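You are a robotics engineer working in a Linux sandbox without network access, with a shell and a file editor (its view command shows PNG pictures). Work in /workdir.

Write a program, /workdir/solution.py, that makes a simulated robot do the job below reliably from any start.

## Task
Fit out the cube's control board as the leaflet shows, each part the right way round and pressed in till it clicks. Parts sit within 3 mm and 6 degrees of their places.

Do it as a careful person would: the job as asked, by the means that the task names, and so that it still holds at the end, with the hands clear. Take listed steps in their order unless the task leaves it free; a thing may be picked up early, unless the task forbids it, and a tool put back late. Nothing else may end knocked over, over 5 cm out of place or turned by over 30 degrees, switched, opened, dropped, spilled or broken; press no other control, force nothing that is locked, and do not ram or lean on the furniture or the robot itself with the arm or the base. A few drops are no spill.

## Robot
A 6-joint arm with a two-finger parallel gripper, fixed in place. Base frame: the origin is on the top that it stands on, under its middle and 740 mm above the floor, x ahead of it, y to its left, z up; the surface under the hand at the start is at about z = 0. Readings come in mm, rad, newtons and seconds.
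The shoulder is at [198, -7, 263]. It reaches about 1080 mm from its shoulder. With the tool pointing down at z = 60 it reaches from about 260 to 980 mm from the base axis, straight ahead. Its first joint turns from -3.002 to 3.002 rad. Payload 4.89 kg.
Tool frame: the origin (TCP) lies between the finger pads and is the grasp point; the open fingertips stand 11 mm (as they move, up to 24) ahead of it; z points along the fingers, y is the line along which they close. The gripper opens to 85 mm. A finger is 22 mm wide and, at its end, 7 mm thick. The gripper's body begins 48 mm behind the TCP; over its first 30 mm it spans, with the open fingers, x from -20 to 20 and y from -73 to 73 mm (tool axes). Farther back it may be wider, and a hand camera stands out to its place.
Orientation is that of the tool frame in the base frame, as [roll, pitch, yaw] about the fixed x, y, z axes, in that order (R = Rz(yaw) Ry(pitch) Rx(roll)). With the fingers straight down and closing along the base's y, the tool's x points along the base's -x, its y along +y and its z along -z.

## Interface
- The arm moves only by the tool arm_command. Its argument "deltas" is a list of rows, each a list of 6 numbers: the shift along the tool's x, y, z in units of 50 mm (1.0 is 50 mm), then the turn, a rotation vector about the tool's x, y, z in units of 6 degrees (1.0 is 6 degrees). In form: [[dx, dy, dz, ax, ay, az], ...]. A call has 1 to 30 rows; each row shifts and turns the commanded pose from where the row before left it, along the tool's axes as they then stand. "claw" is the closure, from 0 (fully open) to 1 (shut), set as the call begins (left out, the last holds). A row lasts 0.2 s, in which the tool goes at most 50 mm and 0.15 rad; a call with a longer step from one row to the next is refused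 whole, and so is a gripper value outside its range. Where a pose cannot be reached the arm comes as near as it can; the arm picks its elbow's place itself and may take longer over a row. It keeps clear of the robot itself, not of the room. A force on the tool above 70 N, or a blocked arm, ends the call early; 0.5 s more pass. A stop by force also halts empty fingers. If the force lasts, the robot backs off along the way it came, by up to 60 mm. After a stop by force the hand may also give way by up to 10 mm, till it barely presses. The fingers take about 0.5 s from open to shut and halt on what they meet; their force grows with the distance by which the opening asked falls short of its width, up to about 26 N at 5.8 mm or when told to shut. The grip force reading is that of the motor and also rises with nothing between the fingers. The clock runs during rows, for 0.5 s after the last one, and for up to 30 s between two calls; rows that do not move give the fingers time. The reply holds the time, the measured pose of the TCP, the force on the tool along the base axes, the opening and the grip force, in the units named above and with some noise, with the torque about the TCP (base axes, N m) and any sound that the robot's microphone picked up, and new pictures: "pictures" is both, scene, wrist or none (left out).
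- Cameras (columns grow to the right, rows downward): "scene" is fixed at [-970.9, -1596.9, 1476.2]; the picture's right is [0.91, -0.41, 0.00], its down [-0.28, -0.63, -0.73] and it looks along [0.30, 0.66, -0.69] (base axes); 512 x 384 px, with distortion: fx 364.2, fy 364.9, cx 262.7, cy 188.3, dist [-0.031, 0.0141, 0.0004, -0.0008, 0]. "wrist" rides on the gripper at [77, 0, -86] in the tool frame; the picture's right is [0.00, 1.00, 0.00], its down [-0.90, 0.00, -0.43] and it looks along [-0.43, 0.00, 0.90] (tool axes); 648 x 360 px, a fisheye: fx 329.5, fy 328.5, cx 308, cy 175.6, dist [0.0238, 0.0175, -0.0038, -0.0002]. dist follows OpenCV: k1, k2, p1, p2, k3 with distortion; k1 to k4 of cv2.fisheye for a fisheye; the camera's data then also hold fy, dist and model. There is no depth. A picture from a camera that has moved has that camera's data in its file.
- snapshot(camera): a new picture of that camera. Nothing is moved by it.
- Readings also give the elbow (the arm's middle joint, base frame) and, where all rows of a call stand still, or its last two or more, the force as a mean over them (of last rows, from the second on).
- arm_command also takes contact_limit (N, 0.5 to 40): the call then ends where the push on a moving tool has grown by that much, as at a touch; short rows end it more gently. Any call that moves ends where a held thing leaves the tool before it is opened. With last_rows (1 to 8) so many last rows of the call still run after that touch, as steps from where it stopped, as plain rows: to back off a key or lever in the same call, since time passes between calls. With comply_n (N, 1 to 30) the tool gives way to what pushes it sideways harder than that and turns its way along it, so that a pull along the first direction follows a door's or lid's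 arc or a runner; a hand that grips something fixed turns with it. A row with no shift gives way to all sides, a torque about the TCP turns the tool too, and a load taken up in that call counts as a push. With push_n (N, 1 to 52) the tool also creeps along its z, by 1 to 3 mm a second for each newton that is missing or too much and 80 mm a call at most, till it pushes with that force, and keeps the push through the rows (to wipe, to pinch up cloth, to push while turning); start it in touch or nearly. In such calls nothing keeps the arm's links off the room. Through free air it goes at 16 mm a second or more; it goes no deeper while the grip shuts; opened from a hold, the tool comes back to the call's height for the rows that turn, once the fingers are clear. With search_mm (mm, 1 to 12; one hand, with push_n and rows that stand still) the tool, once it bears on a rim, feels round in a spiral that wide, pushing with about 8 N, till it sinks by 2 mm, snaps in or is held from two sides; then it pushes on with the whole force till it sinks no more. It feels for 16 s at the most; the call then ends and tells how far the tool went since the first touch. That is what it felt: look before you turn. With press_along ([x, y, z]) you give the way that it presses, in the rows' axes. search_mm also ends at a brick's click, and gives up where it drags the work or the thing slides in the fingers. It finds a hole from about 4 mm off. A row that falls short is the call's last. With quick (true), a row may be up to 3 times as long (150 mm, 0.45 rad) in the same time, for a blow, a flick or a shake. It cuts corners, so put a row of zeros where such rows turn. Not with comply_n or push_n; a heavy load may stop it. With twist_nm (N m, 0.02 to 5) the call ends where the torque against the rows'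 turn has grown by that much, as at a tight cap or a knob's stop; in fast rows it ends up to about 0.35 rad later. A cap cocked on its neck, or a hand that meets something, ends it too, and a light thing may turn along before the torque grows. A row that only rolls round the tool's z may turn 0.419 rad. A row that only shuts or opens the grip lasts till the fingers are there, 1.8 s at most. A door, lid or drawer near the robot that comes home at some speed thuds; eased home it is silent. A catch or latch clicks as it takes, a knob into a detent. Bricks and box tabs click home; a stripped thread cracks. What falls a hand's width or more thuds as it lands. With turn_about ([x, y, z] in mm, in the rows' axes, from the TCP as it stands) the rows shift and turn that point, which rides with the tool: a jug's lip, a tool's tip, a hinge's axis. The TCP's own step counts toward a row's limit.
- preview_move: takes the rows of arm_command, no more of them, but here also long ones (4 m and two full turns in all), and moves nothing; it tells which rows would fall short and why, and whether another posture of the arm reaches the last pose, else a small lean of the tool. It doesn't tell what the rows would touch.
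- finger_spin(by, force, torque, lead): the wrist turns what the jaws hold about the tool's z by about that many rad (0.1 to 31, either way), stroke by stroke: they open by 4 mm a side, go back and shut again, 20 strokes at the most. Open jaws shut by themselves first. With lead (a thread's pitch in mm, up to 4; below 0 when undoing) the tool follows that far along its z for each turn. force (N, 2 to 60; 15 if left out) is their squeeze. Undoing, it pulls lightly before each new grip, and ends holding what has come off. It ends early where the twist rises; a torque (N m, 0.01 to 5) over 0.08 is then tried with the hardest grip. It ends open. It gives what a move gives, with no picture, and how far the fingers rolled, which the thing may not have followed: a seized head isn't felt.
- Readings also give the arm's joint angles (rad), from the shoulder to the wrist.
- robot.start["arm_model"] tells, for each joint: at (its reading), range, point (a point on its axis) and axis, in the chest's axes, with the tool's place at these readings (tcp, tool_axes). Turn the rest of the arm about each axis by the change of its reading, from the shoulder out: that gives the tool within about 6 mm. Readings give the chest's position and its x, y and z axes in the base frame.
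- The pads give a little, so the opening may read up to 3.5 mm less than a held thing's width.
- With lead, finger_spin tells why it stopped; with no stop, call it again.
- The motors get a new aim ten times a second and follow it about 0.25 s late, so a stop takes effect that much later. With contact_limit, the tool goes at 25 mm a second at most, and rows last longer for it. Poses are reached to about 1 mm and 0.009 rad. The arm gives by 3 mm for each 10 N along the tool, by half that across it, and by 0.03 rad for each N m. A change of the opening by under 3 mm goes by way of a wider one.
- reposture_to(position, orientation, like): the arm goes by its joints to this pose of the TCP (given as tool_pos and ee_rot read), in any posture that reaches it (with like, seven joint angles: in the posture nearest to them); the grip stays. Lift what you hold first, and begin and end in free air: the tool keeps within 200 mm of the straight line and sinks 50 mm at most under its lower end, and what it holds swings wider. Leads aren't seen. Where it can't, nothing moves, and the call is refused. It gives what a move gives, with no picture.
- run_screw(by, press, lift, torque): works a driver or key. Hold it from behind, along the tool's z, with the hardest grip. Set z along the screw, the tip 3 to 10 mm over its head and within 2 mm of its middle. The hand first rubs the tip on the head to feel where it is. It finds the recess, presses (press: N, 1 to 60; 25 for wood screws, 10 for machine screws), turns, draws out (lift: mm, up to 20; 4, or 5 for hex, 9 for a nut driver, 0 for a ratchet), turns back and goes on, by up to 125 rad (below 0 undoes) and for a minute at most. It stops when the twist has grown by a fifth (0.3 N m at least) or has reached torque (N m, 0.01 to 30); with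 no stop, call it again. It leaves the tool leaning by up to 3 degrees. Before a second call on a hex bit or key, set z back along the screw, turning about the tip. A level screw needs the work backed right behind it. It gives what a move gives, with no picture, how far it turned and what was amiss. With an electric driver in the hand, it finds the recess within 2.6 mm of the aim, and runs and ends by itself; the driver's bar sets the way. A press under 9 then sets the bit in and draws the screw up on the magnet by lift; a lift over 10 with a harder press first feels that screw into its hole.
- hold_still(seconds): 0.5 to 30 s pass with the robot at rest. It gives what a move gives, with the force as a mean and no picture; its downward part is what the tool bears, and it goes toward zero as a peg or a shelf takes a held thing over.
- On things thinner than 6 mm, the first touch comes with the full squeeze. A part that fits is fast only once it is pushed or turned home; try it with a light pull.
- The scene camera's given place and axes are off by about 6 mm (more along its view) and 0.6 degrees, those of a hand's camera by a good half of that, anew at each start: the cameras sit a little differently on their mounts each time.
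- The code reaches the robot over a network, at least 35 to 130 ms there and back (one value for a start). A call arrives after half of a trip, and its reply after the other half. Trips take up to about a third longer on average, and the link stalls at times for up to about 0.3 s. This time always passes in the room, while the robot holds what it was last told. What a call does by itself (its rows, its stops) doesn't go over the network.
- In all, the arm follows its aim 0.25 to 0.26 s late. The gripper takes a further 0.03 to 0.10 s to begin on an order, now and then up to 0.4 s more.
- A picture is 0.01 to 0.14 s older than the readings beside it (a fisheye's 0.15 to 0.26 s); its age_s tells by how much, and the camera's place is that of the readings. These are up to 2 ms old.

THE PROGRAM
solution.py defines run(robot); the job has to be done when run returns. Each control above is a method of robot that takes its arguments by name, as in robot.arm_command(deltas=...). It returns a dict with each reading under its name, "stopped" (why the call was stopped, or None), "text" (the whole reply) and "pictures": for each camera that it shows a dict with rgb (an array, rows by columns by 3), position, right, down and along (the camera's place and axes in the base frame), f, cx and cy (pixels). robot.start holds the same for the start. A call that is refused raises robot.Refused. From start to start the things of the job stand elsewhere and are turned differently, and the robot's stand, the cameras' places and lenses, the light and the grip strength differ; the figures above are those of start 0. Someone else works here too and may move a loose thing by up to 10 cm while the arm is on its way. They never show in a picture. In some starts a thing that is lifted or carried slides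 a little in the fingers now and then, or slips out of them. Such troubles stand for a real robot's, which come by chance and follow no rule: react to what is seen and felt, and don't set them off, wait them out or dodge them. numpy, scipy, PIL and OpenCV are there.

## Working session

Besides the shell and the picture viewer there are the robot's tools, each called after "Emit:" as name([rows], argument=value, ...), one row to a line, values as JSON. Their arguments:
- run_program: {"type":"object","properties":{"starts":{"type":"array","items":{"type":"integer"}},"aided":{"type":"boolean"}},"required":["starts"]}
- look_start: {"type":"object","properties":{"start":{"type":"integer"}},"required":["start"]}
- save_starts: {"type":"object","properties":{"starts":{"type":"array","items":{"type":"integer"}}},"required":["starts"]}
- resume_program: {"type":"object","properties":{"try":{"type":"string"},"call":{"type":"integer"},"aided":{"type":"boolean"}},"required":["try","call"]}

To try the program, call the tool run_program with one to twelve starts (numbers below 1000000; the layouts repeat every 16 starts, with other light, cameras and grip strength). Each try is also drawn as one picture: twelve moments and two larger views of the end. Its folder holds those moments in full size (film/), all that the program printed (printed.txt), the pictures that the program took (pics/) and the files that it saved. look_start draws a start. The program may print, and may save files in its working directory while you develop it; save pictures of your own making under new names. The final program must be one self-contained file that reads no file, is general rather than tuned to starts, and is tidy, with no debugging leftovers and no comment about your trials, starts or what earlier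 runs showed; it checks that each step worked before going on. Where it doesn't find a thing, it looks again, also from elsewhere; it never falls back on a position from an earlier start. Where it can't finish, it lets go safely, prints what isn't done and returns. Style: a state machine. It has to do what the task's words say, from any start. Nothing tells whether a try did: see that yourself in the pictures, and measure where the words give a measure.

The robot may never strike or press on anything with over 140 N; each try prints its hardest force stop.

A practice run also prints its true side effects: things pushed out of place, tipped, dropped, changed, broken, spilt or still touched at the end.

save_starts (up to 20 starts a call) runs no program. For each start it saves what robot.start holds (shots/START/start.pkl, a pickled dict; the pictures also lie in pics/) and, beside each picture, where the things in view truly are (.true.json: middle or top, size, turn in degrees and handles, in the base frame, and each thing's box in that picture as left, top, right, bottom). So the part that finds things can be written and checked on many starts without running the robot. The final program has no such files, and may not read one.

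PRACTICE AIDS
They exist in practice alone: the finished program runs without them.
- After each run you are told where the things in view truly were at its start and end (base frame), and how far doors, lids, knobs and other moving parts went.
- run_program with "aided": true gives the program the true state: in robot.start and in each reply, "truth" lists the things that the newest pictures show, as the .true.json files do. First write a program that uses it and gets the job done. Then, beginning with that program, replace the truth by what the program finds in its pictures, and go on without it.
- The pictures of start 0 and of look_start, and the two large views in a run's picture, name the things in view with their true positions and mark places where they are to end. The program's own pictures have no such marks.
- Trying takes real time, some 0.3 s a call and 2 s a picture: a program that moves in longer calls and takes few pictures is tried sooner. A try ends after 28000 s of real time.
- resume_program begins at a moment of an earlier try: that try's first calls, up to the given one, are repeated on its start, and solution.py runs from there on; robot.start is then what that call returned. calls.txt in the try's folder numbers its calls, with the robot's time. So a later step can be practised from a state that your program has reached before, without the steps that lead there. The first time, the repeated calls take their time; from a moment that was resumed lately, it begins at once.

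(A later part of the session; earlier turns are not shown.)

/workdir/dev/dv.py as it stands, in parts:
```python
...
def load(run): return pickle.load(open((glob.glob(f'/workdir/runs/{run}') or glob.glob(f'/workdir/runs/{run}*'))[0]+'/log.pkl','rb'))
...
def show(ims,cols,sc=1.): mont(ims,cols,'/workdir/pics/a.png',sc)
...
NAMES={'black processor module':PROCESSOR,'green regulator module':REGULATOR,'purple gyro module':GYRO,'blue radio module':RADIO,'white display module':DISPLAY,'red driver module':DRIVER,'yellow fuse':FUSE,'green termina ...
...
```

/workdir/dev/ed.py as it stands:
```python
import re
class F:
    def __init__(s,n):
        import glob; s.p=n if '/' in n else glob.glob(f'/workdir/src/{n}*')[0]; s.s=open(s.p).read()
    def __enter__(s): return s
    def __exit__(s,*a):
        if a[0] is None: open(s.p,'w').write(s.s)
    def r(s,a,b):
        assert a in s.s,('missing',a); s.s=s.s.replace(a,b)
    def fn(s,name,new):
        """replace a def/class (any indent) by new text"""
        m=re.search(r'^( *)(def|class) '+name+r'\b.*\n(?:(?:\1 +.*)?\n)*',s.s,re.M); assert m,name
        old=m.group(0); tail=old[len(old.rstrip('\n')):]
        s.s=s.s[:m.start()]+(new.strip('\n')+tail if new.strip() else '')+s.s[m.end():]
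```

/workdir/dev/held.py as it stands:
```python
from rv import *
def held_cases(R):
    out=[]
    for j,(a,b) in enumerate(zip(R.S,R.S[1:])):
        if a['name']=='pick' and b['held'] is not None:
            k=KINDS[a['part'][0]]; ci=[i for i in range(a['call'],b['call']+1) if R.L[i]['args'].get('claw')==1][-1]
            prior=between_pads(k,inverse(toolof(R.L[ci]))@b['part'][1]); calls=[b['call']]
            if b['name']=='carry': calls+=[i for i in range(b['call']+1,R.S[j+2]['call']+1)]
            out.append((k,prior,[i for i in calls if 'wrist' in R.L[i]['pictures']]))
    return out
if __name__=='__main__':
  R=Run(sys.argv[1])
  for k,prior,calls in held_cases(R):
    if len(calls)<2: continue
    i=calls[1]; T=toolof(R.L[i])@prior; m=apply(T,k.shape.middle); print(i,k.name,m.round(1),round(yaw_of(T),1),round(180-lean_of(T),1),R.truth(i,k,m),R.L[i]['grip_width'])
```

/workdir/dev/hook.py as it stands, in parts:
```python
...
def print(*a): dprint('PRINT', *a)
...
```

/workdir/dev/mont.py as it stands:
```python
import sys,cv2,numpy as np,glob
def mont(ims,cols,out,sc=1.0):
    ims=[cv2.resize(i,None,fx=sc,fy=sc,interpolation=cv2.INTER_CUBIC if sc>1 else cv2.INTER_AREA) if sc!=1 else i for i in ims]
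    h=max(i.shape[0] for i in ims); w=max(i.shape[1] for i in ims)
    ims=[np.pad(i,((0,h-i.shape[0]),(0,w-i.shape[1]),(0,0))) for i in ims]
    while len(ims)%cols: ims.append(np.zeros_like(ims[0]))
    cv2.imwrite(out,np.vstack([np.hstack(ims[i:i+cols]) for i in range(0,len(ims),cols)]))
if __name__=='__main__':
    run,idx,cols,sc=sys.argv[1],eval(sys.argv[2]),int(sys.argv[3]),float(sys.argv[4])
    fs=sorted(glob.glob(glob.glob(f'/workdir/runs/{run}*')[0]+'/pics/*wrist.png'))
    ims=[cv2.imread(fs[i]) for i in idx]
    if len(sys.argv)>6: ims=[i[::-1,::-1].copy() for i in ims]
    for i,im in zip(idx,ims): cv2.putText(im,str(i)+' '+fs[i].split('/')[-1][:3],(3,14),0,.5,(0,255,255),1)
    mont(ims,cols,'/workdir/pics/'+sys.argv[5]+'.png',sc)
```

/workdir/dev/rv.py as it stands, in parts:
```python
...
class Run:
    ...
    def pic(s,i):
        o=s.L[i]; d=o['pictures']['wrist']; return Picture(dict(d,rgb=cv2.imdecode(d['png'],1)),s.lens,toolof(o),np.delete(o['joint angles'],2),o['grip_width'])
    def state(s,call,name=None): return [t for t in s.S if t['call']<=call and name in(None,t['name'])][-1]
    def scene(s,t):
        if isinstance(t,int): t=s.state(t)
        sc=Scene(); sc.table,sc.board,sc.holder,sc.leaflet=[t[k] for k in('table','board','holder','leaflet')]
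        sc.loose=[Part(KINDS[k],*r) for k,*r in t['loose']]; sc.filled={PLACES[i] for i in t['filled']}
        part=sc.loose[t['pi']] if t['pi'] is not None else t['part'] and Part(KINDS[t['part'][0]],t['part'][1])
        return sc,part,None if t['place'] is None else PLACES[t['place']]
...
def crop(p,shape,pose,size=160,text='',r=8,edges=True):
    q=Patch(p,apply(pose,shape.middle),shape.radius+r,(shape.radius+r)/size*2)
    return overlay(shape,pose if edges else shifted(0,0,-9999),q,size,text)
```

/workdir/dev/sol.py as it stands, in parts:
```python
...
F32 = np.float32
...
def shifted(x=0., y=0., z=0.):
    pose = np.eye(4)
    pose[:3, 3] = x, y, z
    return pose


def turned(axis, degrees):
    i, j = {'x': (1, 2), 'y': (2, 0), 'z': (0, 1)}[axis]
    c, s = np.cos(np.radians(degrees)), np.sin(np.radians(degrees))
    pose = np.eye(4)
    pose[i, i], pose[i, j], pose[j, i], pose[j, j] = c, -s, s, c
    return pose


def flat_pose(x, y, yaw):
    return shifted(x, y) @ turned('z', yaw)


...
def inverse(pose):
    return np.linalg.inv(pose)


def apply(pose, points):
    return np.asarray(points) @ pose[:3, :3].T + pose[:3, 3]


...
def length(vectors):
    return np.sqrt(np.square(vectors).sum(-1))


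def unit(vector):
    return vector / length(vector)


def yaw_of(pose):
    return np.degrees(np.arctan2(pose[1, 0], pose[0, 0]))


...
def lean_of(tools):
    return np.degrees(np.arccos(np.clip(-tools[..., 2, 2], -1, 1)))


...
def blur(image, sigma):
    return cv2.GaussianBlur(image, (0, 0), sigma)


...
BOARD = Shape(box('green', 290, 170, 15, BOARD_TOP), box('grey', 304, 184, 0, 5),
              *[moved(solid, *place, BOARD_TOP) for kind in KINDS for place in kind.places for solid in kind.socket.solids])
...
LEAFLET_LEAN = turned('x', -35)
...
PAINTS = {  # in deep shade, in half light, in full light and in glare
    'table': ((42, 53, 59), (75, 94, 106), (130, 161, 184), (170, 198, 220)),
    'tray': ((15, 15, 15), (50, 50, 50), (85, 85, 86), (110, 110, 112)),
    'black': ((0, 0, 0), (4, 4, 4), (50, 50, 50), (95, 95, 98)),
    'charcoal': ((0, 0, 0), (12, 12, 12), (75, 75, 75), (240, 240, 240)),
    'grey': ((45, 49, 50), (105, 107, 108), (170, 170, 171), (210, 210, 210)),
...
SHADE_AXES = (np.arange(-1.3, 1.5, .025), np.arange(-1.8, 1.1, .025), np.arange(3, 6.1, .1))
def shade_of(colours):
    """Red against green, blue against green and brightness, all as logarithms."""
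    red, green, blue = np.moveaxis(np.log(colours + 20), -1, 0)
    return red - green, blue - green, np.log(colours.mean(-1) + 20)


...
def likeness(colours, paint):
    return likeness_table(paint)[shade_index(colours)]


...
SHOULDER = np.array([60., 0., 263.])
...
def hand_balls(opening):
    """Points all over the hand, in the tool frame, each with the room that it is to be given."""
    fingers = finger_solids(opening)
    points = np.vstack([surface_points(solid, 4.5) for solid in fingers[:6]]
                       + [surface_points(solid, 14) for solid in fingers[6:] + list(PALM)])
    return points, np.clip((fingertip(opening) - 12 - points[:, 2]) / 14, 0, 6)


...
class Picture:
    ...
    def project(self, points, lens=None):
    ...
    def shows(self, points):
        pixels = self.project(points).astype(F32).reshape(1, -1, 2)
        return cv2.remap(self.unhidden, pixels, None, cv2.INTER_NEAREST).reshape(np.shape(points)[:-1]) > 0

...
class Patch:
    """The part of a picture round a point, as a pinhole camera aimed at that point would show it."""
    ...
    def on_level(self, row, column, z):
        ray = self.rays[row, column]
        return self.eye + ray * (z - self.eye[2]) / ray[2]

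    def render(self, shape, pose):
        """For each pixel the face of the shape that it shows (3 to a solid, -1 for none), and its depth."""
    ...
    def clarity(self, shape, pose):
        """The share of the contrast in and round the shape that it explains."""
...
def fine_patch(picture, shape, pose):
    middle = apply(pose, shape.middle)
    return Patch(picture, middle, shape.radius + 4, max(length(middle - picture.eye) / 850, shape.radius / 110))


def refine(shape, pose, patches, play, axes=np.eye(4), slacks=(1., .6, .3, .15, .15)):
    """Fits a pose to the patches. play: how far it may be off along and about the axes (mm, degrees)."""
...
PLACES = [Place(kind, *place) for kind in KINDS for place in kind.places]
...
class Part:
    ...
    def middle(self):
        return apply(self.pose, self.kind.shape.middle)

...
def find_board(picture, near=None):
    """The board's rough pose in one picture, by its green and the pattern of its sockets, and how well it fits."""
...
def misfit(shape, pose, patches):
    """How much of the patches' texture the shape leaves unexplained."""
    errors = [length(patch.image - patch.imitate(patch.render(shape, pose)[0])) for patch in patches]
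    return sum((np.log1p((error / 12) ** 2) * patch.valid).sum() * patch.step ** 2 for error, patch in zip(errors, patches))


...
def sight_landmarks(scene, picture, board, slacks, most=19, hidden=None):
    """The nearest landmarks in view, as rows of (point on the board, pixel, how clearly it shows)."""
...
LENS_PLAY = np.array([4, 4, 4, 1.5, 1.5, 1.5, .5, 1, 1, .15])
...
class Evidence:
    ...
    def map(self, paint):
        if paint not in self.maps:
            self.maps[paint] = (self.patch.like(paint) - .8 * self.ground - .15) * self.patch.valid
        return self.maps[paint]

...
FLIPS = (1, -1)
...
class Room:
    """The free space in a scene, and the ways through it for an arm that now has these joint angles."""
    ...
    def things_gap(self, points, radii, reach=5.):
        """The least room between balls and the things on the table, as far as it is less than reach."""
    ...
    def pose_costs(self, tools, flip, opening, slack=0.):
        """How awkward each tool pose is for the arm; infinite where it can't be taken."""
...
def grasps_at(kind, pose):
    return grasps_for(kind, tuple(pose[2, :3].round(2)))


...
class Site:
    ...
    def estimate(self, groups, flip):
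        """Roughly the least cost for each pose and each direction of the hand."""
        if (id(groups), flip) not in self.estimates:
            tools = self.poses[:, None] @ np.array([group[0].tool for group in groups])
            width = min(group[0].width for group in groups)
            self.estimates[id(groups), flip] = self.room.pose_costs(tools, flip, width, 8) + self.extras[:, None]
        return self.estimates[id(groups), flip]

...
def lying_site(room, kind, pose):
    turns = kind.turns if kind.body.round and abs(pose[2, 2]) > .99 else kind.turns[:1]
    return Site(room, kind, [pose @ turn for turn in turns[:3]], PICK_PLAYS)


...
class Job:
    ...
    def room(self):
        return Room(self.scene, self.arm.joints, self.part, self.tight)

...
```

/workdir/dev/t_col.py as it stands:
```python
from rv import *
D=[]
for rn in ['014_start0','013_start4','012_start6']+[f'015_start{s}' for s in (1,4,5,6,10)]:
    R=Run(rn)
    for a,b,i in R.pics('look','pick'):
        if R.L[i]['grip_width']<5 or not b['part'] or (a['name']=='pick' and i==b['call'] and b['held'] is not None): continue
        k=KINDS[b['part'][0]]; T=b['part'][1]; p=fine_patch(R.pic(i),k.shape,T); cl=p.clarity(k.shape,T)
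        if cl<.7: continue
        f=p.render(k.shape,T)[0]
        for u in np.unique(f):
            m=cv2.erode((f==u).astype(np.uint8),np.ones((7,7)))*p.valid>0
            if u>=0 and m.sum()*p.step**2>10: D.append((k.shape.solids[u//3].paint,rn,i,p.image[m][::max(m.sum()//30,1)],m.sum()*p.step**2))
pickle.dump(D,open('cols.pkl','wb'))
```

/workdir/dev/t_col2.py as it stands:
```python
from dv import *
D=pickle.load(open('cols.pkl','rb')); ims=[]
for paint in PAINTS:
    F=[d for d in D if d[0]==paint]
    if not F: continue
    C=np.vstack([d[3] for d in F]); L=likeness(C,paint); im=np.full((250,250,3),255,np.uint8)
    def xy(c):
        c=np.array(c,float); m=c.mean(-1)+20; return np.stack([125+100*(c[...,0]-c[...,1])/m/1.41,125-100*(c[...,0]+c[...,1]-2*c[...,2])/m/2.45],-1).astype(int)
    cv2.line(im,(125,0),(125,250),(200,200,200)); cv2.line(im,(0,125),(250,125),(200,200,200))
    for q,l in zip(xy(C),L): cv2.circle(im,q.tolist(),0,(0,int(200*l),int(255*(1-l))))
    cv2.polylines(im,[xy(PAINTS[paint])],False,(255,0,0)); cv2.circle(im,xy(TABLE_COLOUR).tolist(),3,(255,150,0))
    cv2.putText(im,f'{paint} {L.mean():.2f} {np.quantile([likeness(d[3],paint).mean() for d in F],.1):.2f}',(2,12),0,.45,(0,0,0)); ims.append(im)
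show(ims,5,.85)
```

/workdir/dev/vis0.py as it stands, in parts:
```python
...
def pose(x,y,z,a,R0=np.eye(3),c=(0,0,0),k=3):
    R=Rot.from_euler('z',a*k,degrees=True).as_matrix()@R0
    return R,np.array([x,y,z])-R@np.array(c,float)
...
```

View /workdir/pics/a.png

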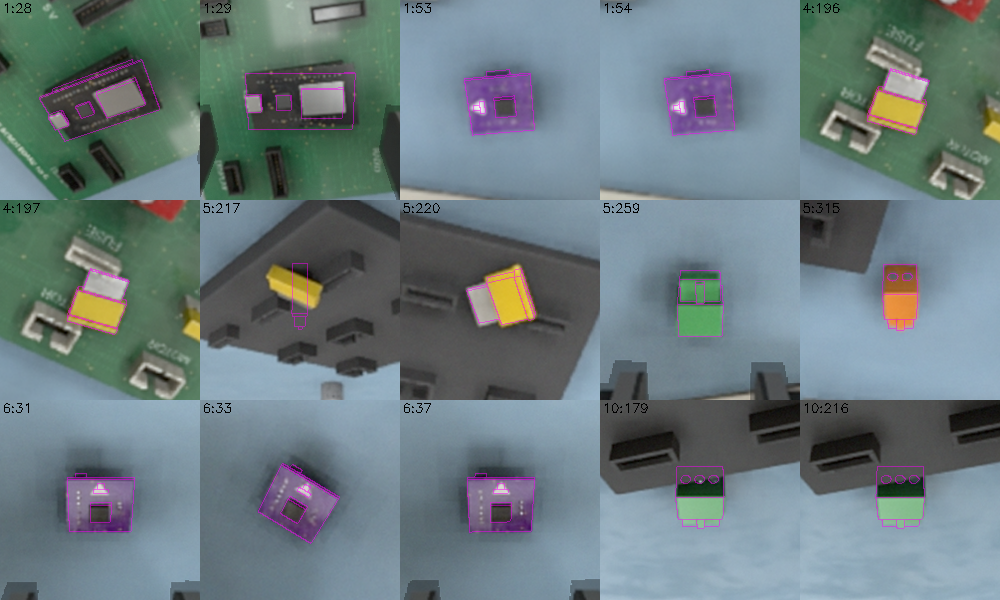

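```bash
cd /workdir/dev; sed -i "s/'014_start0','013_start4','012_start6'/'014_start0'/" t_col.py; python t_col.py && python t_col2.py
```

```text
(no output)
```

View /workdir/pics/a.png

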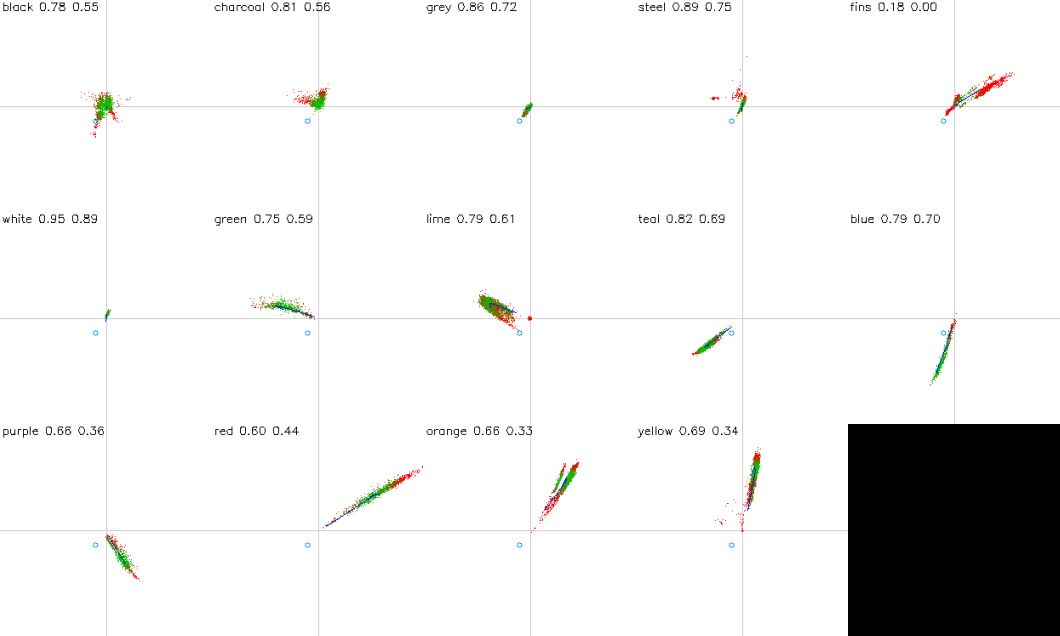

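```bash
cd /workdir/dev; cat > t_col3.py <<'E'
from dv import *
D=pickle.load(open('cols.pkl','rb'))
for paint in PAINTS:
    F=[d for d in D if d[0]==paint]
    if not F: continue
    C=np.vstack([d[3] for d in F]).astype(float)
    if paint in('black','charcoal','grey','steel','white','fins'): print(paint,np.median(C,0).round(),np.quantile(C.mean(1),(.01,.1,.5,.9,.99)).round()); continue
    ch=C-C.min(1,keepdims=True); d=np.median(ch/np.maximum(ch.max(1,keepdims=True),1),0)
    a,g=np.linalg.lstsq(np.c_[d,np.ones(3)],C.T,rcond=None)[0]; r=np.quantile(g/np.maximum(a,1),.04); g=g-r*a; top=np.quantile(a,.97)
    print(paint,((d+r)*top).round(),'light',np.quantile(a/top,(.01,.1,.5)),'glare',np.quantile(g,(.5,.8,.9,.98)).round())
E
python t_col3.py; ls; cat t_spot*.py | head -60
```

```text
black [42. 40. 40.] [ 4.  9. 41. 78. 93.]
charcoal [36. 35. 32.] [  2.  10.  35.  67. 125.]
grey [83. 87. 90.] [ 41.  53.  87. 152. 166.]
steel [173. 170. 163.] [ 56. 118. 169. 252. 342.]
fins [97. 62. 62.] [ 39.  54.  73.  95. 129.]
white [188. 185. 176.] [ 71. 131. 183. 222. 270.]
green [15. 78. 28.] light [0.23 0.37 0.66] glare [ 29.  51.  81. 143.]
lime [ 39. 123.  52.] light [0.02 0.37 0.74] glare [20. 43. 58. 93.]
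teal [ 31. 119. 135.] light [0.38 0.45 0.71] glare [14. 37. 58. 98.]
blue [ 36.  64. 136.] light [0.06 0.27 0.69] glare [ 32.  85. 117. 157.]
purple [ 88.  43. 135.] light [0.22 0.34 0.62] glare [ 38. 106. 190. 223.]
red [135.  16.  12.] light [0.22 0.42 0.72] glare [ 19.  35.  46. 112.]
orange [218. 108.  33.] light [0.21 0.38 0.69] glare [14. 29. 39. 75.]
yellow [210. 168.  24.] light [0.08 0.56 0.78] glare [ 27.  50.  66. 102.]
a.txt
b.txt
ba0.py
cal0.npy
cal1.npz
cal1.py
cam0.py
cols.pkl
cols.py
cols2.py
crop.py
dims1.py
dims2.py
dims3.py
dv.py
ed.py
ev.sh
fing.py
fitcol.py
found0.pkl
found1.pkl
found10.pkl
found11.pkl
found12.pkl
found13.pkl
found14.pkl
found15.pkl
found2.pkl
found3.pkl
found4.pkl
found5.pkl
found6.pkl
found7.pkl
found8.pkl
found9.pkl
held.py
hook.py
ins.py
layouts.py
lib0.py
mont.py
o1.py
rv.py
showlog.py
sol.py
t_cal.py
t_cal2.py
t_col.py
t_col2.py
t_col3.py
t_crop.py
t_dbg.py
t_held.py
t_map.py
t_plan.py
t_see.py
t_spot.py
t_spot2.py
t_survey.py
tab0.py
tops.py
truth.json
vis0.py
from dv import *
TR=json.load(open('truth.json'))
SN={'cpu':PROCESSOR,'regulator':REGULATOR,'gyro':GYRO,'radio':RADIO,'display':DISPLAY,'driver':DRIVER,'fuse':FUSE,'green':GREEN_BLOCK,'orange':ORANGE_BLOCK,'relay':RELAY,'knob':KNOB}
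NAMES.update(SN)
def scene_of(s):
    L=load(f'00[78]_start{s}'); lens=np.zeros(10); P=[pic(o,lens) for o in L if 'wrist' in o['pictures']]
    sc=Scene(); fn=f'/tmp/sc{s}.pkl'
    if os.path.exists(fn): sc.table,sc.board,sc.leaflet,sc.holder=pickle.load(open(fn,'rb'))
    else:
        sc.table=find_table(L[0]['pictures']['scene'])
        B=[find_board(p) for p in P]; sc.board=max(B,key=lambda b:b[1])[0]
        sc.leaflet=find_leaflet(sc,P); sc.holder=find_holder(sc,P)
        pickle.dump((sc.table,sc.board,sc.leaflet,sc.holder),open(fn,'wb'))
    return sc,P
if __name__=='__main__':
  for s in map(int,sys.argv[1:]):
    sc,P=scene_of(s); tr=[truepose(t) for t in TR[str(s)] if t['name'] in SN]
    for i,p in enumerate(P):
        t0=time.time(); M=spot_parts(sc,p); good=[];bad=[]
        for m in M:
            mid=apply(m.pose,m.kind.shape.middle)
            ok=[T for k,T in tr if k is m.kind and length(apply(T,k.shape.middle)-mid)<18]
            if ok: good.append(f'{m.kind.name[:3]}{m.quality:.2f}'+('' if same_pose(m.kind,m.pose,ok[0],18,25) else '*'))
            else: bad.append(f'{m.kind.name[:3]}{m.quality:.2f}@{mid[0]:.0f},{mid[1]:.0f}')
        print(s,i,p.eye.round(),round(time.time()-t0,1),' '.join(good),'| BAD',' '.join(bad))
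from t_spot import *
for s in map(int,sys.argv[1:]):
    sc,P=scene_of(s); tr=[truepose(t) for t in TR[str(s)] if t['name'] in SN]; t0=time.time()
    near=sorted(P,key=lambda p:length(p.eye[:2]-sc.board[:2,3]))[:4]
    near=[p for p in near if find_board(p,sc.board)[1]>.4]
    b=fit_board(sc,near,True); t1=time.time()
    tb=[flat_pose(*t['centre'][:2],t['yaw']) for t in TR[str(s)] if t['name']=='board'][0]
    if b is not None: sc.board=b
    hp=max(P,key=lambda p:p.shows(apply(sc.holder,HOLDER.corners)).mean()-length(p.eye-sc.holder[:3,3])/2000)
    sc.holder=fit_holder(find_holder(sc,P),hp); sc.leaflet=find_leaflet(sc,P)
    for p in P: recheck_parts(sc,p); spot_parts(sc,p)
    er=[];odd=[]
    for m in sc.loose:
        ok=[T for k,T in tr if k is m.kind and length(apply(T,k.shape.middle)-m.middle)<18]
        if ok: er.append(length(apply(ok[0],m.kind.shape.middle)-m.middle))
        else: odd.append(f'{m.kind.name[:3]}{m.quality:.2f}@{m.middle[0]:.0f},{m.middle[1]:.0f}')
    print(s,b is not None,(sc.board-tb)[:2,3],P[0].lens[:6],'hold',round(yaw_of(inverse(sc.table)@sc.holder)),'n',len(sc.loose),'err',np.percentile(er,[50,100]),'miss',[k.name for k in KINDS if sc.missing(k)],odd,round(t1-t0),round(time.time()-t1),flush=True)
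    pickle.dump((sc.table,sc.board,sc.leaflet,sc.holder,[(KINDS.index(m.kind),m.pose) for m in sc.loose]),open(f'found{s}.pkl','wb'))
```

```bash
cd /workdir/dev; python - <<'E'
from ed import F
import re
with F('25') as f:
    f.s=re.sub(r"PAINTS = \{.*?\n\}\n","""PAINTS = {  # the colour in full light, the share of it that is left in deep shade, and the most white that glare adds
    'table': ((132, 164, 187), .32, 35), 'tray': ((85, 85, 86), .18, 25), 'black': ((30, 30, 30), 0, 65),
    'charcoal': ((40, 40, 40), 0, 200), 'grey': ((170, 171, 173), .26, 40), 'steel': ((330, 332, 335), .16, 50),
    'fins': ((120, 72, 70), .4, 250), 'white': ((275, 274, 268), .28, 80), 'green': ((16, 78, 30), .35, 170),
    'lime': ((42, 130, 56), .3, 120), 'teal': ((32, 124, 140), .3, 110), 'blue': ((30, 60, 136), .3, 160),
    'purple': ((88, 42, 135), .3, 170), 'red': ((135, 16, 12), .3, 170), 'orange': ((225, 112, 34), .26, 110),
    'yellow': ((215, 172, 25), .3, 120),
}
""",f.s,flags=re.S)
    f.fn('likeness_table','''
def likeness_table(paint):
    """How like this paint each shade is, from 0 to 1."""
    colour, least_light, most_glare = PAINTS[paint]
    table = np.zeros([len(axis) for axis in SHADE_AXES], F32)
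    for light, glare in itertools.product(np.linspace(0, 1, 14) ** 1.5, np.linspace(0, 1, 12) ** 1.7):
        shade = shade_of(np.multiply(colour, least_light + light * (1 - least_light)) + glare * most_glare)
        hue_play = .055 + .1 * np.hypot(*shade[:2]) * (paint != 'table') + .06 * max(0, 4.8 - shade[2])
        a, b, c = (np.exp(-.5 * abs((axis - value) / play) ** 3 / 1.5).astype(F32)
                   for axis, value, play in zip(SHADE_AXES, shade, (hue_play, hue_play, .15)))
        np.maximum(table, F32(min(1, .7 + 1.5 * light, 1.25 - .7 * glare)) * a[:, None, None] * b[:, None] * c, out=table)
    return table
''')
with F('50') as f:
    f.r("LENS_PLAY = np.array([4, 4, 4, 1.5, 1.5, 1.5, .5, 1, 1, .15])","LENS_PLAY = np.array([4, 4, 4, .5, .5, .5, .3, .4, .4, .05])")
    f.fn('solve_board','''
def solve_board(pictures, sightings, board, noise=None):
    """The board's pose that fits the sightings, and the share of them that agree.

    Given their noise in pixels, the lens is fitted too.
    """
    def errors(values):
        return np.vstack([picture.project(apply(flat_pose(*values[:3]), rows[:, :3]), values[3:] if noise else None) - rows[:, 3:5]
                          for picture, rows in zip(pictures, sightings)])

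    def softened(values):
        pixels = errors(values)
        return np.r_[(pixels / (1 + length(pixels)[:, None] / .4) ** .5).ravel(), noise * values[3:] / LENS_PLAY if noise else []]

    lens = pictures[0].lens if noise else []
    values = least_squares(softened, np.r_[board[:2, 3], yaw_of(board), lens]).x
    lens[:] = values[3:]
    agreeing = (length(errors(values)) < 1.8) & (np.vstack(sightings)[:, 5] > .6)
    return flat_pose(*values[:3]), agreeing.sum() / max(len(agreeing), 3)
''')
    f.fn('calibrate_lens','''
def calibrate_lens(scene, pictures):
    """Sets the lens by close pictures of the board. Returns the board's exact pose, or None if they don't agree."""
    boards, lens, share = [find_board(picture, scene.board)[0] for picture in pictures], pictures[0].lens, 0
    for _ in range(12):
        slacks, noise = ((2, 1.5, 1, .6, .3, .2), 5) if share < .9 else ((.6, .3, .15, .15), .7)
        sightings = [sight_landmarks(scene, picture, board, slacks) for picture, board in zip(pictures, boards)]
        if sum(map(len, sightings)) < 12:
            break
        before = lens.copy()
        board, share = solve_board(pictures, sightings, boards[-1], noise)
        if share > .9 and noise < 1 and abs(lens - before).max() < .1:
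            return board
        boards = [board] * len(pictures)
    lens[:] = 0
''')
    f.r("board, _, share = solve_board([picture], [sightings], board, calibrate=False)","board, share = solve_board([picture], [sightings], board)")
E
cat > t_cal.py <<'E'
from rv import *
sb=sol.solve_board
def sp(*a,**k):
    r=sb(*a,**k); print(' ',round(r[1],2),end=''); return r
sol.solve_board=sp
def cal(name,n=0):
    R=Run(name); A=[(a,b) for a,b in zip(R.S,R.S[1:]) if a['name']=='calibrate']
    for a,b in A[n:n+1]:
        R.lens=np.zeros(10); sc,_,_=R.scene(a); t=time.time()
        P=[R.pic(i) for i in range(a['call']+1,b['call']+1) if R.L[i]['pictures']][:4]
        bd=calibrate_lens(sc,P); print('\n',name,R.lens,bd is not None and bd[:2,3],round(time.time()-t))
for s,n in ((2,0),(2,1),(2,2),(4,0),(4,1),(5,0),(5,1),(10,0)): cal(f'015_start{s}',n)
E
python t_cal.py; python t_col2.py; python - <<'E'
from dv import *
D=pickle.load(open('cols.pkl','rb'))
print({p:(round(float(np.mean(L)),2),round(float(np.quantile(L,.05)),2)) for p in PAINTS if (L:=[likeness(d[3],p).mean() for d in D if d[0]==p])})
E
```

```text
  0.22  0.24  0.24  0.22  0.22  0.22  0.22  0.22  0.22  0.22  0.22  0.22
 015_start2 [0. 0. 0. 0. 0. 0. 0. 0. 0. 0.] False 44
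  0.33  0.35  0.36  0.36  0.35  0.35  0.35  0.35  0.35  0.35  0.35  0.35
 015_start2 [0. 0. 0. 0. 0. 0. 0. 0. 0. 0.] False 47
  0.27  0.34  0.26  0.3  0.28  0.28  0.28  0.28  0.26  0.26  0.26  0.26
 015_start2 [0. 0. 0. 0. 0. 0. 0. 0. 0. 0.] False 45
  0.26  0.56  0.73  0.81  0.81  0.88  0.9  0.9  0.9  0.9  0.9  0.9
 015_start4 [0. 0. 0. 0. 0. 0. 0. 0. 0. 0.] False 49
  0.68  0.77  0.79  0.77  0.77  0.77  0.77  0.77  0.77  0.77  0.77  0.77
 015_start4 [0. 0. 0. 0. 0. 0. 0. 0. 0. 0.] False 44
  0.38  0.58  0.66  0.66  0.66  0.66  0.65  0.65  0.65  0.65  0.65  0.65
 015_start5 [0. 0. 0. 0. 0. 0. 0. 0. 0. 0.] False 49
  0.36  0.57  0.63  0.63  0.63  0.65  0.65  0.67  0.67  0.67  0.65  0.65
 015_start5 [0. 0. 0. 0. 0. 0. 0. 0. 0. 0.] False 44
  0.43  0.45  0.51  0.66  0.6  0.6  0.6  0.6  0.6  0.6  0.6  0.6
 015_start10 [0. 0. 0. 0. 0. 0. 0. 0. 0. 0.] False 53
{'black': (0.78, 0.48), 'charcoal': (0.82, 0.49), 'grey': (0.89, 0.72), 'steel': (0.77, 0.4), 'fins': (0.4, 0.0), 'white': (0.9, 0.82), 'green': (0.92, 0.83), 'lime': (0.9, 0.59), 'teal': (0.96, 0.9), 'blue': (0.89, 0.77), 'purple': (0.84, 0.38), 'red': (0.94, 0.85), 'orange': (0.92, 0.71), 'yellow': (0.94, 0.72)}Traceback (most recent call last):
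  File "/workdir/dev/t_col2.py", line 11, in <module>
    cv2.polylines(im,[xy(PAINTS[paint])],False,(255,0,0)); cv2.circle(im,xy(TABLE_COLOUR).tolist(),3,(255,150,0))
                      ~~^^^^^^^^^^^^^^^
  File "/workdir/dev/t_col2.py", line 8, in xy
    c=np.array(c,float); m=c.mean(-1)+20; return np.stack([125+100*(c[...,0]-c[...,1])/m/1.41,125-100*(c[...,0]+c[...,1]-2*c[...,2])/m/2.45],-1).astype(int)
ValueError: setting an array element with a sequence. The requested array has an inhomogeneous shape after 1 dimensions. The detected shape was (3,) + inhomogeneous part.
```

```bash
cd /workdir/dev; cat t_plan.py; cat > t_dbg.py <<'E'
from rv import *
R=Run('015_start1'); t=R.state(53,'make_plan'); sc,part,place=R.scene(t); room=Room(sc,t['joints'],part)
print('leaflet',apply(inverse(sc.leaflet@inverse(LEAFLET_LEAN)),part.middle),'table',apply(inverse(sc.table),part.middle),length(part.middle-SHOULDER))
src=lying_site(room,part.kind,part.pose); G=grasps_at(part.kind,part.pose)
for flip in FLIPS: print(flip,src.estimate(G,flip)[0].round(0))
print([x for x in R.L[0]['truth'] if 'leaf' in x['name']],sc.leaflet[:3,3],yaw_of(sc.leaflet))
t=R.state(153,'press'); sc,part,place=R.scene(t); print([(p.kind.name,p.middle.round(),round(float(p.quality),2)) for p in sc.loose])
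E
python t_dbg.py
```

```text
from t_spot import *
def true_scene(s):
    sc=Scene(); sc.table,sc.board,sc.leaflet,sc.holder,F=pickle.load(open(f'/workdir/dev/found{s}.pkl','rb'))
    tr={t['name']:flat_pose(*t['centre'][:2],t['yaw']) for t in TR[str(s)]}
    sc.board=tr['board']; sc.holder=tr.get('holder',flat_pose(*sc.holder[:2,3],yaw_of(sc.table)))
    if 'leaflet' in tr: sc.leaflet=tr['leaflet']@shifted(0,-96.5)@LEAFLET_LEAN
    sc.loose=[Part(*truepose(t),.5) for t in TR[str(s)] if t['name'] in SN]
    for k,T in F:
        p=Part(KINDS[k],T,.5)
        if sc.missing(p.kind) and all(length(p.middle-o.middle)>18 for o in sc.loose): sc.loose.append(p)
    return sc
if __name__=='__main__':
  for s in map(int,sys.argv[1:]):
    sc=true_scene(s); q=joints_for(toolof(load(f'00[78]_start{s}')[0]),1); out=[]; T0=time.time()
    def go(room,tool,flip,hand,tag):
        global q
        g=joints_for(tool,flip); room.joints=q; r=room.route(g,hand); q=g
        return f' NOROUTE-{tag}' if r is None else (f' {tag}{len(r)}' if len(r)>70 else '')
    for place in PLACES:
        parts=[p for p in sc.loose if p.kind is place.kind]; txt=place.kind.name[:3]
        if not parts: out.append(txt+' none'); continue
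        part=parts[0]
        for n in range(3):
            t0=time.time(); room=Room(sc,q,part); r=room.route_to_best(*room.close_views(part.middle,part.kind.shape.radius,175),hand_outline(85))
            if r is None: txt+=' NOVIEW'
            else:
                e=(r[-1]@CAMERA)[:3,3]; q=min((joints_for(r[-1],f) for f in FLIPS),key=lambda j:room.pose_costs(r[-1][None],np.sign(j[4]),85,-8)[0] if np.isfinite(j).all() else np.inf)
                if length(e-part.middle)>180: txt+=f' v{length(e-part.middle):.0f}'
            room=Room(sc,q,part); plan,final=plan_transfer(room,part,place)
            if plan.cost==np.inf: txt+=f' NOPLAN {time.time()-t0:.0f}s'; break
            txt+=go(room,shifted(*plan.pick.way[0])@plan.pick.tool,plan.pick.flip,hand_outline(plan.pick.opening),'a')
            txt+=go(room,shifted(*plan.drop.way[0])@plan.drop.tool,plan.pick.flip,np.vstack([hand_outline(plan.grasp.width),apply(inverse(plan.grasp.tool),part_points(part.kind))]),'c')
            dt=time.time()-t0; end=plan.drop.tool@inverse(plan.grasp.tool)
            txt+=f' {"" if final else "S"}{plan.cost:.1f}'+('B' if plan.pick.flip<0 else '')+(f'({lean_of(plan.pick.tool):.0f}/{lean_of(plan.drop.tool):.0f})' if lean_of(plan.pick.tool)>1 else '')+('p' if final and end[2,3]>sc.seated_pose(place)[2,3]+1 else '')+(f' {dt:.0f}s' if dt>8 else '')
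            if final: break
            part.pose=end
        sc.loose.remove(part); a=plan_press(Room(sc,q),place); sc.filled.add(place)
        if a.cost>2.5: txt+=f' press{a.cost:.1f}'
        out.append(txt)
    print(s,round(time.time()-T0),' | '.join(out),flush=True)
leaflet [-267.31   99.33    6.65] table [-287.31  275.33    6.65] 890.7683304209753
1 [inf inf inf inf inf inf inf inf inf inf inf inf inf inf inf inf inf inf inf inf inf inf inf inf inf inf inf inf inf inf inf inf inf inf inf inf inf inf inf inf inf inf
 inf inf inf inf inf inf inf inf inf inf inf inf inf inf inf inf inf inf inf inf inf inf inf inf inf inf inf inf inf inf inf inf inf inf inf inf inf inf inf inf inf  5.
  6.  8. inf inf inf inf inf inf inf inf inf inf inf inf inf inf]
-1 [inf inf inf inf inf inf inf inf inf inf inf inf inf inf inf inf inf inf inf inf inf inf inf inf inf inf inf inf inf inf inf inf inf inf inf inf inf inf inf inf inf inf
 inf inf inf inf inf inf inf inf inf inf inf inf inf inf inf inf inf inf inf inf inf inf inf inf inf inf inf inf inf inf inf inf inf inf inf inf inf inf inf inf inf inf
 inf inf inf inf inf inf inf inf inf inf inf inf inf inf inf inf]
[{'name': 'leaflet', 'centre': [559.0, 420.0, 133.0], 'size': [420.0, 193.0, 265.0], 'yaw': -90.0, 'tilt': 0, 'foot_top_z': [0.0, 265.0]}] [466. 420.   0.] -90.00000000000001
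[('driver', array([306., 705.,  12.]), 0.57), ('driver', array([310., 618.,  13.]), 0.52), ('knob', array([102., 405.,   8.]), 0.5), ('green block', array([102., 280.,  12.]), 0.45), ('fuse', array([118., 488.,   2.]), 0.46), ('fuse', array([159., 352.,   2.]), 0.34), ('knob', array([394., 220.,   9.]), 0.38), ('driver', array([393., 638.,  13.]), 0.4), ('green block', array([388., 140.,   7.]), 0.64), ('relay', array([425.,  14.,  13.]), 0.67), ('fuse', array([249., 159.,  12.]), 0.56), ('green block', array([488.,  42.,  12.]), 0.56), ('orange block', array([508., 134.,   7.]), 0.5), ('display', array([109.,  -8.,  17.]), 0.32), ('knob', array([517., 173.,   8.]), 0.68), ('knob', array([350., 300.,  34.]), 0.46)]
```

```bash
cd /workdir/dev; cat > t_moved.py <<'E'
from rv import *
for d in sorted(glob.glob('/workdir/runs/'+sys.argv[1]+'/log.pkl')):
    L=pickle.load(open(d,'rb')); last={}; out=[]; names=set()
    for i,o in enumerate(L):
        for t in o.get('truth',[]):
            n=t['name']; names.add(n); k=NAMES.get(n)
            if k is not None and len(k.places)>1 or 'centre' not in t: continue
            c=np.array(t['centre'])
            if n in last and length(c-last[n][0])>3:
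                j=last[n][1]; near=min(length(np.array(x['tool_pos'])-last[n][0]) for x in L[j:i+1])
                if k is None or near>40: out.append(f"{n.split()[-2:][0]} t{L[j]['t']:.0f}-{o['t']:.0f} d{length(c-last[n][0]):.0f} y{t['yaw']-last[n][2]:.0f}")
            last[n]=(c,i,t['yaw'])
    print(d.split('/')[-2],out,[n for n in names if n not in NAMES] if 'start1/' in d else '')
E
python t_moved.py '0*'
```

```text
003_start0 [] 
004_start0 ['radio t127-134 d57 y24'] 
005_start0 [] 
007_start0 [] 
007_start1 [] ['connector holder', 'leaflet', 'control board']
007_start2 [] 
007_start3 [] 
007_start4 [] 
007_start5 [] 
007_start6 [] 
007_start7 [] 
008_start10 [] 
008_start11 [] 
008_start12 [] 
008_start13 [] 
008_start14 [] 
008_start15 [] 
008_start8 [] 
008_start9 [] 
010_start4 [] 
012_start0 ['control t89-92 d30 y0'] 
012_start6 [] 
014_start0 [] 
015_start1 ['terminal t1082-1086 d70 y0', 'terminal t1086-1089 d23 y0'] ['connector holder', 'long sleeve', 'leaflet', 'control board']
015_start10 ['teal t936-941 d92 y-2'] 
015_start2 [] 
015_start4 [] 
015_start5 [] 
015_start6 [] 
```

```bash
cd /workdir/dev; python - <<'E'
from rv import *
R=Run('015_start1')
print([(i,t) for i,o in enumerate(R.L) for t in o.get('truth',[]) if 'sleeve' in t['name']][:2])
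E
grep -n "t 8[0-9]\|^    [0-9]* \(8[0-9]\|9[0-9]\)\.\|^==" ../runs/012_start0/dev.txt | sed -n 8,20p | cut -c1-110; python - <<'E'
from rv import *
R=Run('015_start4'); t=R.state(196,'make_plan'); sc,part,place=R.scene(t); room=Room(sc,t['joints'],part)
src=lying_site(room,part.kind,part.pose); G=grasps_at(part.kind,part.pose); print(apply(inverse(sc.board),part.middle))
best=[]
for g in G:
    for x in g:
        T=part.pose@x.tool; P,r=hand_balls(x.width+5); P=apply(T,P); free=abs(P[:,2]-16.6-1)>1.4
        best.append((round(room.things_gap(P[free],r[free]),1),round(lean_of(T)),round(x.cost,1),room.pose_costs(T[None],1,25)[0].round(1)))
print([tuple(map(float,b)) for b in sorted(best)[-8:]])
E
```

```text
[(270, {'name': 'long sleeve', 'centre': [415.0, -515.0, 41.0], 'size': [14.0, 14.0, 58.0], 'yaw': -90.0, 'tilt': 0, 'foot_top_z': [12.0, 70.0]})]
[-40.73  50.09  18.7 ]
[(0.1, 60.0, 3.2, inf), (0.1, 60.0, 3.2, inf), (0.2, 35.0, 3.5, 0.7), (0.2, 35.0, 3.5, 3.7), (0.3, 55.0, 3.4, inf), (0.3, 55.0, 3.4, inf), (0.9, 45.0, 3.1, inf), (0.9, 45.0, 3.1, inf)]grep: ../runs/012_start0/dev.txt: No such file or directory
```

```bash
cd /workdir/dev; python - <<'E'
from ed import F
with F('50') as f:
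    f.fn('sight_landmarks','''
def slide_on_green(picture, shape, pose):
    """The pose, up to 7 mm aside, in which a shape best matches what stands out from the board's green."""
    middle, greenness = apply(pose, shape.middle), np.array([-.5, 1, -.5], F32)
    patch = Patch(picture, middle, shape.radius + 9, .4)
    paints = np.array([PAINTS[solid.paint][0] for solid in shape.solids + BOARD.solids[:1]], F32)
    solids, reach, centre = patch.render(shape, pose)[0] // 3, 17, patch.size // 2
    pattern = blur((paints @ greenness)[solids], patch.softness)[reach:-reach, reach:-reach]
    column, row = cv2.minMaxLoc(cv2.matchTemplate(patch.image @ greenness, pattern, cv2.TM_CCOEFF_NORMED))[3]
    return shifted(*patch.on_level(centre + row - reach, centre + column - reach, middle[2]) - middle) @ pose


def sight_landmarks(scene, picture, board, rough, most=19, hidden=None):
    """The nearest landmarks in view, as rows of (point on the board, pixel, how clearly it shows)."""
    rows, eye = [], picture.eye
    for shape, pose in sorted((landmark(scene, place, board) for place in PLACES), key=lambda mark: length(mark[1][:3, 3] - eye)):
        line = apply(pose, shape.middle) - eye
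        covered = hidden and length(unit(line) - unit(hidden.middle - eye)) < (
            hidden.kind.shape.radius / length(hidden.middle - eye) + .6 * shape.radius / length(line))
        if len(rows) == most or covered or unit(line)[2] > -.5 or picture.shows(apply(pose, shape.corners)).mean() < .9:
            continue
        found = slide_on_green(picture, shape, pose) if rough else pose
        patch, axes = fine_patch(picture, shape, found), np.eye(4)
        axes[:3, :3] = patch.axes.T
        found = refine(shape, found, [patch], (4, 4, 0, 0, 0, 0), axes, (.8, .4, .2, .15))
        rows.append((*apply(inverse(board) @ pose, shape.middle), *picture.project(apply(found, shape.middle)),
                     patch.clarity(shape, found)))
    return np.reshape(rows, (-1, 6))
''')
    f.fn('solve_board','''
def solve_board(pictures, sightings, board, calibrate=False):
    """The board's pose that fits the sightings, and the share of them that agree. May set the lens too."""
    def errors(values):
        return np.vstack([picture.project(apply(flat_pose(*values[:3]), rows[:, :3]), values[3:] if calibrate else None) - rows[:, 3:5]
                          for picture, rows in zip(pictures, sightings)])

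    lens = pictures[0].lens if calibrate else []
    values = least_squares(lambda v: np.r_[errors(v).ravel(), .5 * v[3:] / LENS_PLAY[:len(lens)]],
                           np.r_[board[:2, 3], yaw_of(board), lens], loss='soft_l1', f_scale=.4).x
    lens[:] = values[3:]
    agreeing = (length(errors(values)) < 1.8) & (np.vstack(sightings)[:, 5] > .6)
    return flat_pose(*values[:3]), agreeing.sum() / max(len(agreeing), 3)
''')
    f.fn('calibrate_lens','''
def calibrate_lens(scene, pictures):
    """Sets the lens by close pictures of the board. Returns the board's exact pose, or None if they don't agree."""
    boards, lens, share = [find_board(picture, scene.board)[0] for picture in pictures], pictures[0].lens, 0
    for _ in range(8):
        sightings = [sight_landmarks(scene, picture, board, rough=share < .9) for picture, board in zip(pictures, boards)]
        if sum(map(len, sightings)) < 12:
            break
        before = lens.copy()
        board, share = solve_board(pictures, sightings, boards[-1], calibrate=True)
        if share > .85 and abs(lens - before).max() < .1:
            return board
        boards = [board] * len(pictures)
    lens[:] = 0
''')
    f.fn('track_board','''
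def track_board(scene, picture, board, hidden=None, rough=False):
    """The exact pose of a board that is about here, or None if the picture doesn't show it so."""
    for roughly in (True, True, False) if rough else (False,):
        sightings = sight_landmarks(scene, picture, board, roughly, 19 if rough else 8, hidden)
        if len(sightings) < 2:
            return None
        board, share = solve_board([picture], [sightings], board)
    return board if share > .6 else None
''')
E
python t_cal.py
```

```text
  0.98  1.0  1.0
 015_start2 [-1.    3.17 -6.37 -0.32 -0.17  0.21  0.09  0.02 -0.05  0.  ] [ 539.73 -262.45] 8
  0.98  1.0  1.0
 015_start2 [-1.06  3.3  -6.34 -0.22 -0.17 -0.02  0.07 -0.01 -0.05  0.01] [ 539.88 -262.08] 8
  0.92  0.98  0.98
 015_start2 [-1.19  3.45 -6.26 -0.08 -0.04 -0.32  0.04  0.   -0.19  0.  ] [ 539.99 -262.16] 7
  1.0  1.0  1.0
 015_start4 [ 2.13  0.71 -2.76  0.32  0.09  0.2   0.03 -0.14  0.07 -0.01] [479.85 300.2 ] 8
  0.98  1.0  1.0
 015_start4 [ 2.1   0.62 -2.61  0.22  0.07  0.02  0.03 -0.04  0.04  0.  ] [479.9  300.09] 7
  1.0  1.0  1.0
 015_start5 [ 1.26 -0.68 -4.46  0.63  0.14 -0.05  0.02 -0.04  0.   -0.  ] [ 516.03 -133.93] 9
  0.98  1.0
 015_start5 [ 1.55 -0.4  -4.39  0.74 -0.01 -0.11  0.05 -0.01  0.01  0.  ] [ 516.06 -133.94] 6
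  1.0  1.0  1.0
 015_start10 [ 0.8   0.61  5.6   0.19 -0.31  0.19  0.03  0.03  0.04  0.  ] [ 330.37 -394.12] 9
```

```bash
cd /workdir/dev; cat > t_held2.py <<'E'
from held import *
def fit(k,held,p,play=(.5,0,3,0,8,0)):
    tool=p.tool; patch=fine_patch(p,k.shape,tool@held)
    axes=tool@turned('y',np.degrees(np.arctan2(-tool[2,0],-tool[2,2])))
    pose=refine(k.shape,tool@held,[patch],play,axes,(1.5,1,1,.6,.6,.3,.3,.15,.15))
    h=inverse(tool)@pose; return h,patch.clarity(k.shape,pose),misfit(k.shape,pose,[patch])/misfit(k.shape,tool@held,[patch])
def d(tool,a,b):
    axes=turned('y',np.degrees(np.arctan2(-tool[2,0],-tool[2,2]))); s=(a-b)[:3,3]@axes[:3,:3]
    return f'{s[0]:4.1f} {s[2]:4.1f} {np.degrees(Rotation.from_matrix(a[:3,:3]@b[:3,:3].T).as_rotvec()[1]):3.0f}'
for rn in sys.argv[1:]:
  R=Run(rn); out=[]
  for k,prior,calls in held_cases(R):
    if len(calls)<2 or R.L[calls[1]]['grip_width']<3: continue
    A,B=R.pic(calls[0]),R.pic(calls[1]); a,ca,ma=fit(k,prior,A); b,cb,mb=fit(k,prior,B)
    out.append(f'{calls[1]:3} {k.name[:4]} {d(A.tool,a,prior)} |{d(B.tool,b,prior)} c{cb:.1f} m{mb:.2f}')
  for i in range(0,len(out),2): print('  ##  '.join(out[i:i+2]))
E
python t_held2.py 015_start1 015_start6 015_start5
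```

```text
 23 proc -0.5  0.3  -1 |-0.9 -3.7 -12 c0.8 m1.03  ##   41 proc -0.7  1.0  -6 |-0.7  1.1  -6 c0.8 m0.94
 63 regu -0.5 -0.0  -0 | 0.0  0.3   2 c0.9 m0.96  ##   94 regu -0.5  0.1   0 |-0.4  0.7   1 c0.9 m0.98
114 disp -0.8  0.7  -0 | 1.3  4.2  12 c0.9 m1.06  ##  132 radi -0.3 -0.6   0 | 0.3  0.9   4 c0.9 m0.97
149 radi -0.3 -0.4   0 |-0.3 -0.6  -1 c1.0 m0.90  ##  168 radi -0.4 -0.5  -2 |-0.4 -0.5  -1 c1.0 m0.93
184 driv -0.9  0.9  -4 |-0.9  0.4  -1 c0.9 m0.92  ##  197 driv -0.6  1.1  -0 |-0.7  0.7  -0 c0.8 m1.01
208 driv -0.6  0.7   0 |-0.9  0.6  -1 c0.8 m0.93  ##  220 fuse  0.5 -0.7   1 | 3.4 -0.2  19 c0.9 m0.78
237 fuse  0.9 -2.7   3 | 1.1  0.7   7 c0.8 m0.97  ##  255 fuse  0.2 -3.1  19 | 1.1  0.2   6 c0.9 m1.02
280 gree -0.3 -1.3  -0 | 2.1  1.1  11 c0.7 m0.92  ##  306 gree -0.2 -1.0   0 | 0.8  0.3   4 c0.7 m0.90
319 gree -0.4  0.1  -1 |-0.5 -0.3  -1 c0.9 m0.99  ##  331 rela -0.1  0.6  -0 | 1.5  3.0   6 c0.7 m1.06
377 oran -0.4 -0.8  -1 | 3.6  1.9  18 c0.7 m1.21  ##  394 knob -2.1 -1.1 -15 | 2.2 -1.4  17 c0.8 m0.81
407 knob  3.4 -1.0  26 | 1.1  1.1   8 c0.7 m0.82  ##  420 knob  2.8  0.3  21 |-0.0  0.3   1 c0.7 m1.00
 19 proc  0.5 -1.5   1 | 0.9 -2.4   2 c0.8 m0.94  ##   51 regu  0.5 -0.4   1 | 4.1  4.1  20 c0.7 m1.09
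 63 disp  0.6 -1.1   1 | 0.4 -1.0   1 c1.0 m0.84  ##   79 radi  0.1 -0.9   0 |-0.4 -0.6  -1 c0.8 m0.90
 94 driv -0.1 -1.7  -3 | 0.7 -3.1   0 c0.8 m0.82  ##  105 driv  0.4 -2.2  -1 | 0.7 -2.3  -0 c0.8 m0.85
116 driv  0.2 -2.0  -0 |-0.0 -2.8  -2 c0.8 m0.82  ##  139 fuse  0.5  0.2  -0 |-0.6  0.5  -2 c0.9 m0.83
156 fuse -0.4  0.3  -6 |-0.4 -0.1  -3 c0.9 m0.97  ##  178 fuse -0.2 -0.7  -2 | 3.1 -0.3  16 c0.7 m1.02
206 gree -0.2 -0.8  -1 | 0.1 -0.8  -0 c0.9 m0.85  ##  244 gree  0.0 -1.6  -0 |-0.1 -1.4  -1 c0.7 m0.87
256 gree -0.1 -1.2  -1 | 0.3 -0.6   1 c0.7 m0.91  ##  267 rela  0.0 -0.4  -1 | 1.6  0.9   8 c0.6 m1.04
298 oran  0.2 -1.4   1 |-0.2 -2.3  -1 c0.4 m0.93  ##  309 knob  3.3 -1.9  28 |-0.7 -0.9  -3 c0.6 m0.96
329 knob  0.2 -0.5   3 | 0.3 -0.6   4 c0.5 m1.00  ##  341 knob  2.9 -1.1  24 | 0.9 -0.5  10 c0.5 m1.07
352 knob -0.2 -0.7  -0 | 1.1 -0.3   9 c0.7 m0.90
 42 proc -0.6  0.1   0 |-0.6  0.2   0 c0.9 m0.90  ##   58 gyro -0.3 -0.1   1 |-0.4  0.1  -1 c0.8 m0.96
 70 regu -0.5 -0.5   1 |-0.3 -0.4   1 c0.8 m0.88  ##   89 disp -0.2 -0.7   2 |-0.9  3.6  -4 c1.0 m0.55
105 radi -0.2 -1.6  -0 | 0.1 -0.9   2 c0.9 m0.86  ##  120 driv -1.3  0.6  -4 |-0.7 -0.4  -0 c0.8 m0.81
135 driv -0.6  0.9   0 |-0.7  0.7  -0 c0.8 m0.92  ##  151 driv -0.7 -0.5  -2 |-0.3 -0.3  -0 c0.9 m0.81
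174 fuse  0.2  0.9  -4 |-0.0  0.4   0 c0.9 m0.85  ##  192 fuse  0.2 -0.0  -4 |-0.4  0.5  -2 c0.9 m0.88
240 gree -0.1 -0.1   0 | 0.2  0.4   2 c0.8 m0.98  ##  252 gree -0.5 -0.7  -1 | 0.4  0.2   3 c0.8 m0.94
290 rela  0.0 -0.7   1 | 1.4  0.9   6 c0.6 m1.02  ##  335 oran -0.1 -1.4   0 | 2.3  1.2  12 c0.7 m1.04
346 knob  2.6 -1.5  20 | 3.6 -2.2  27 c0.8 m0.89  ##  361 knob  1.0 -1.0   7 | 2.3 -1.6  18 c0.7 m0.86
377 knob -0.8 -0.9  -5 | 1.0 -0.5   7 c0.7 m0.88
```

```bash
cd /workdir/dev; cat > t_dbg.py <<'E'
from held import *
ims=[]
for rn,cs in (('015_start1',(220,237,255,132)),('015_start6',(94,178))):
  R=Run(rn)
  for k,prior,calls in held_cases(R):
    if len(calls)>1 and calls[1] in cs:
        for c in calls[:2]: p=R.pic(c); ims.append(crop(p,k.shape,p.tool@prior,250,str(c),5))
show(ims,4)
E
python t_dbg.py
```

```text
(no output)
```

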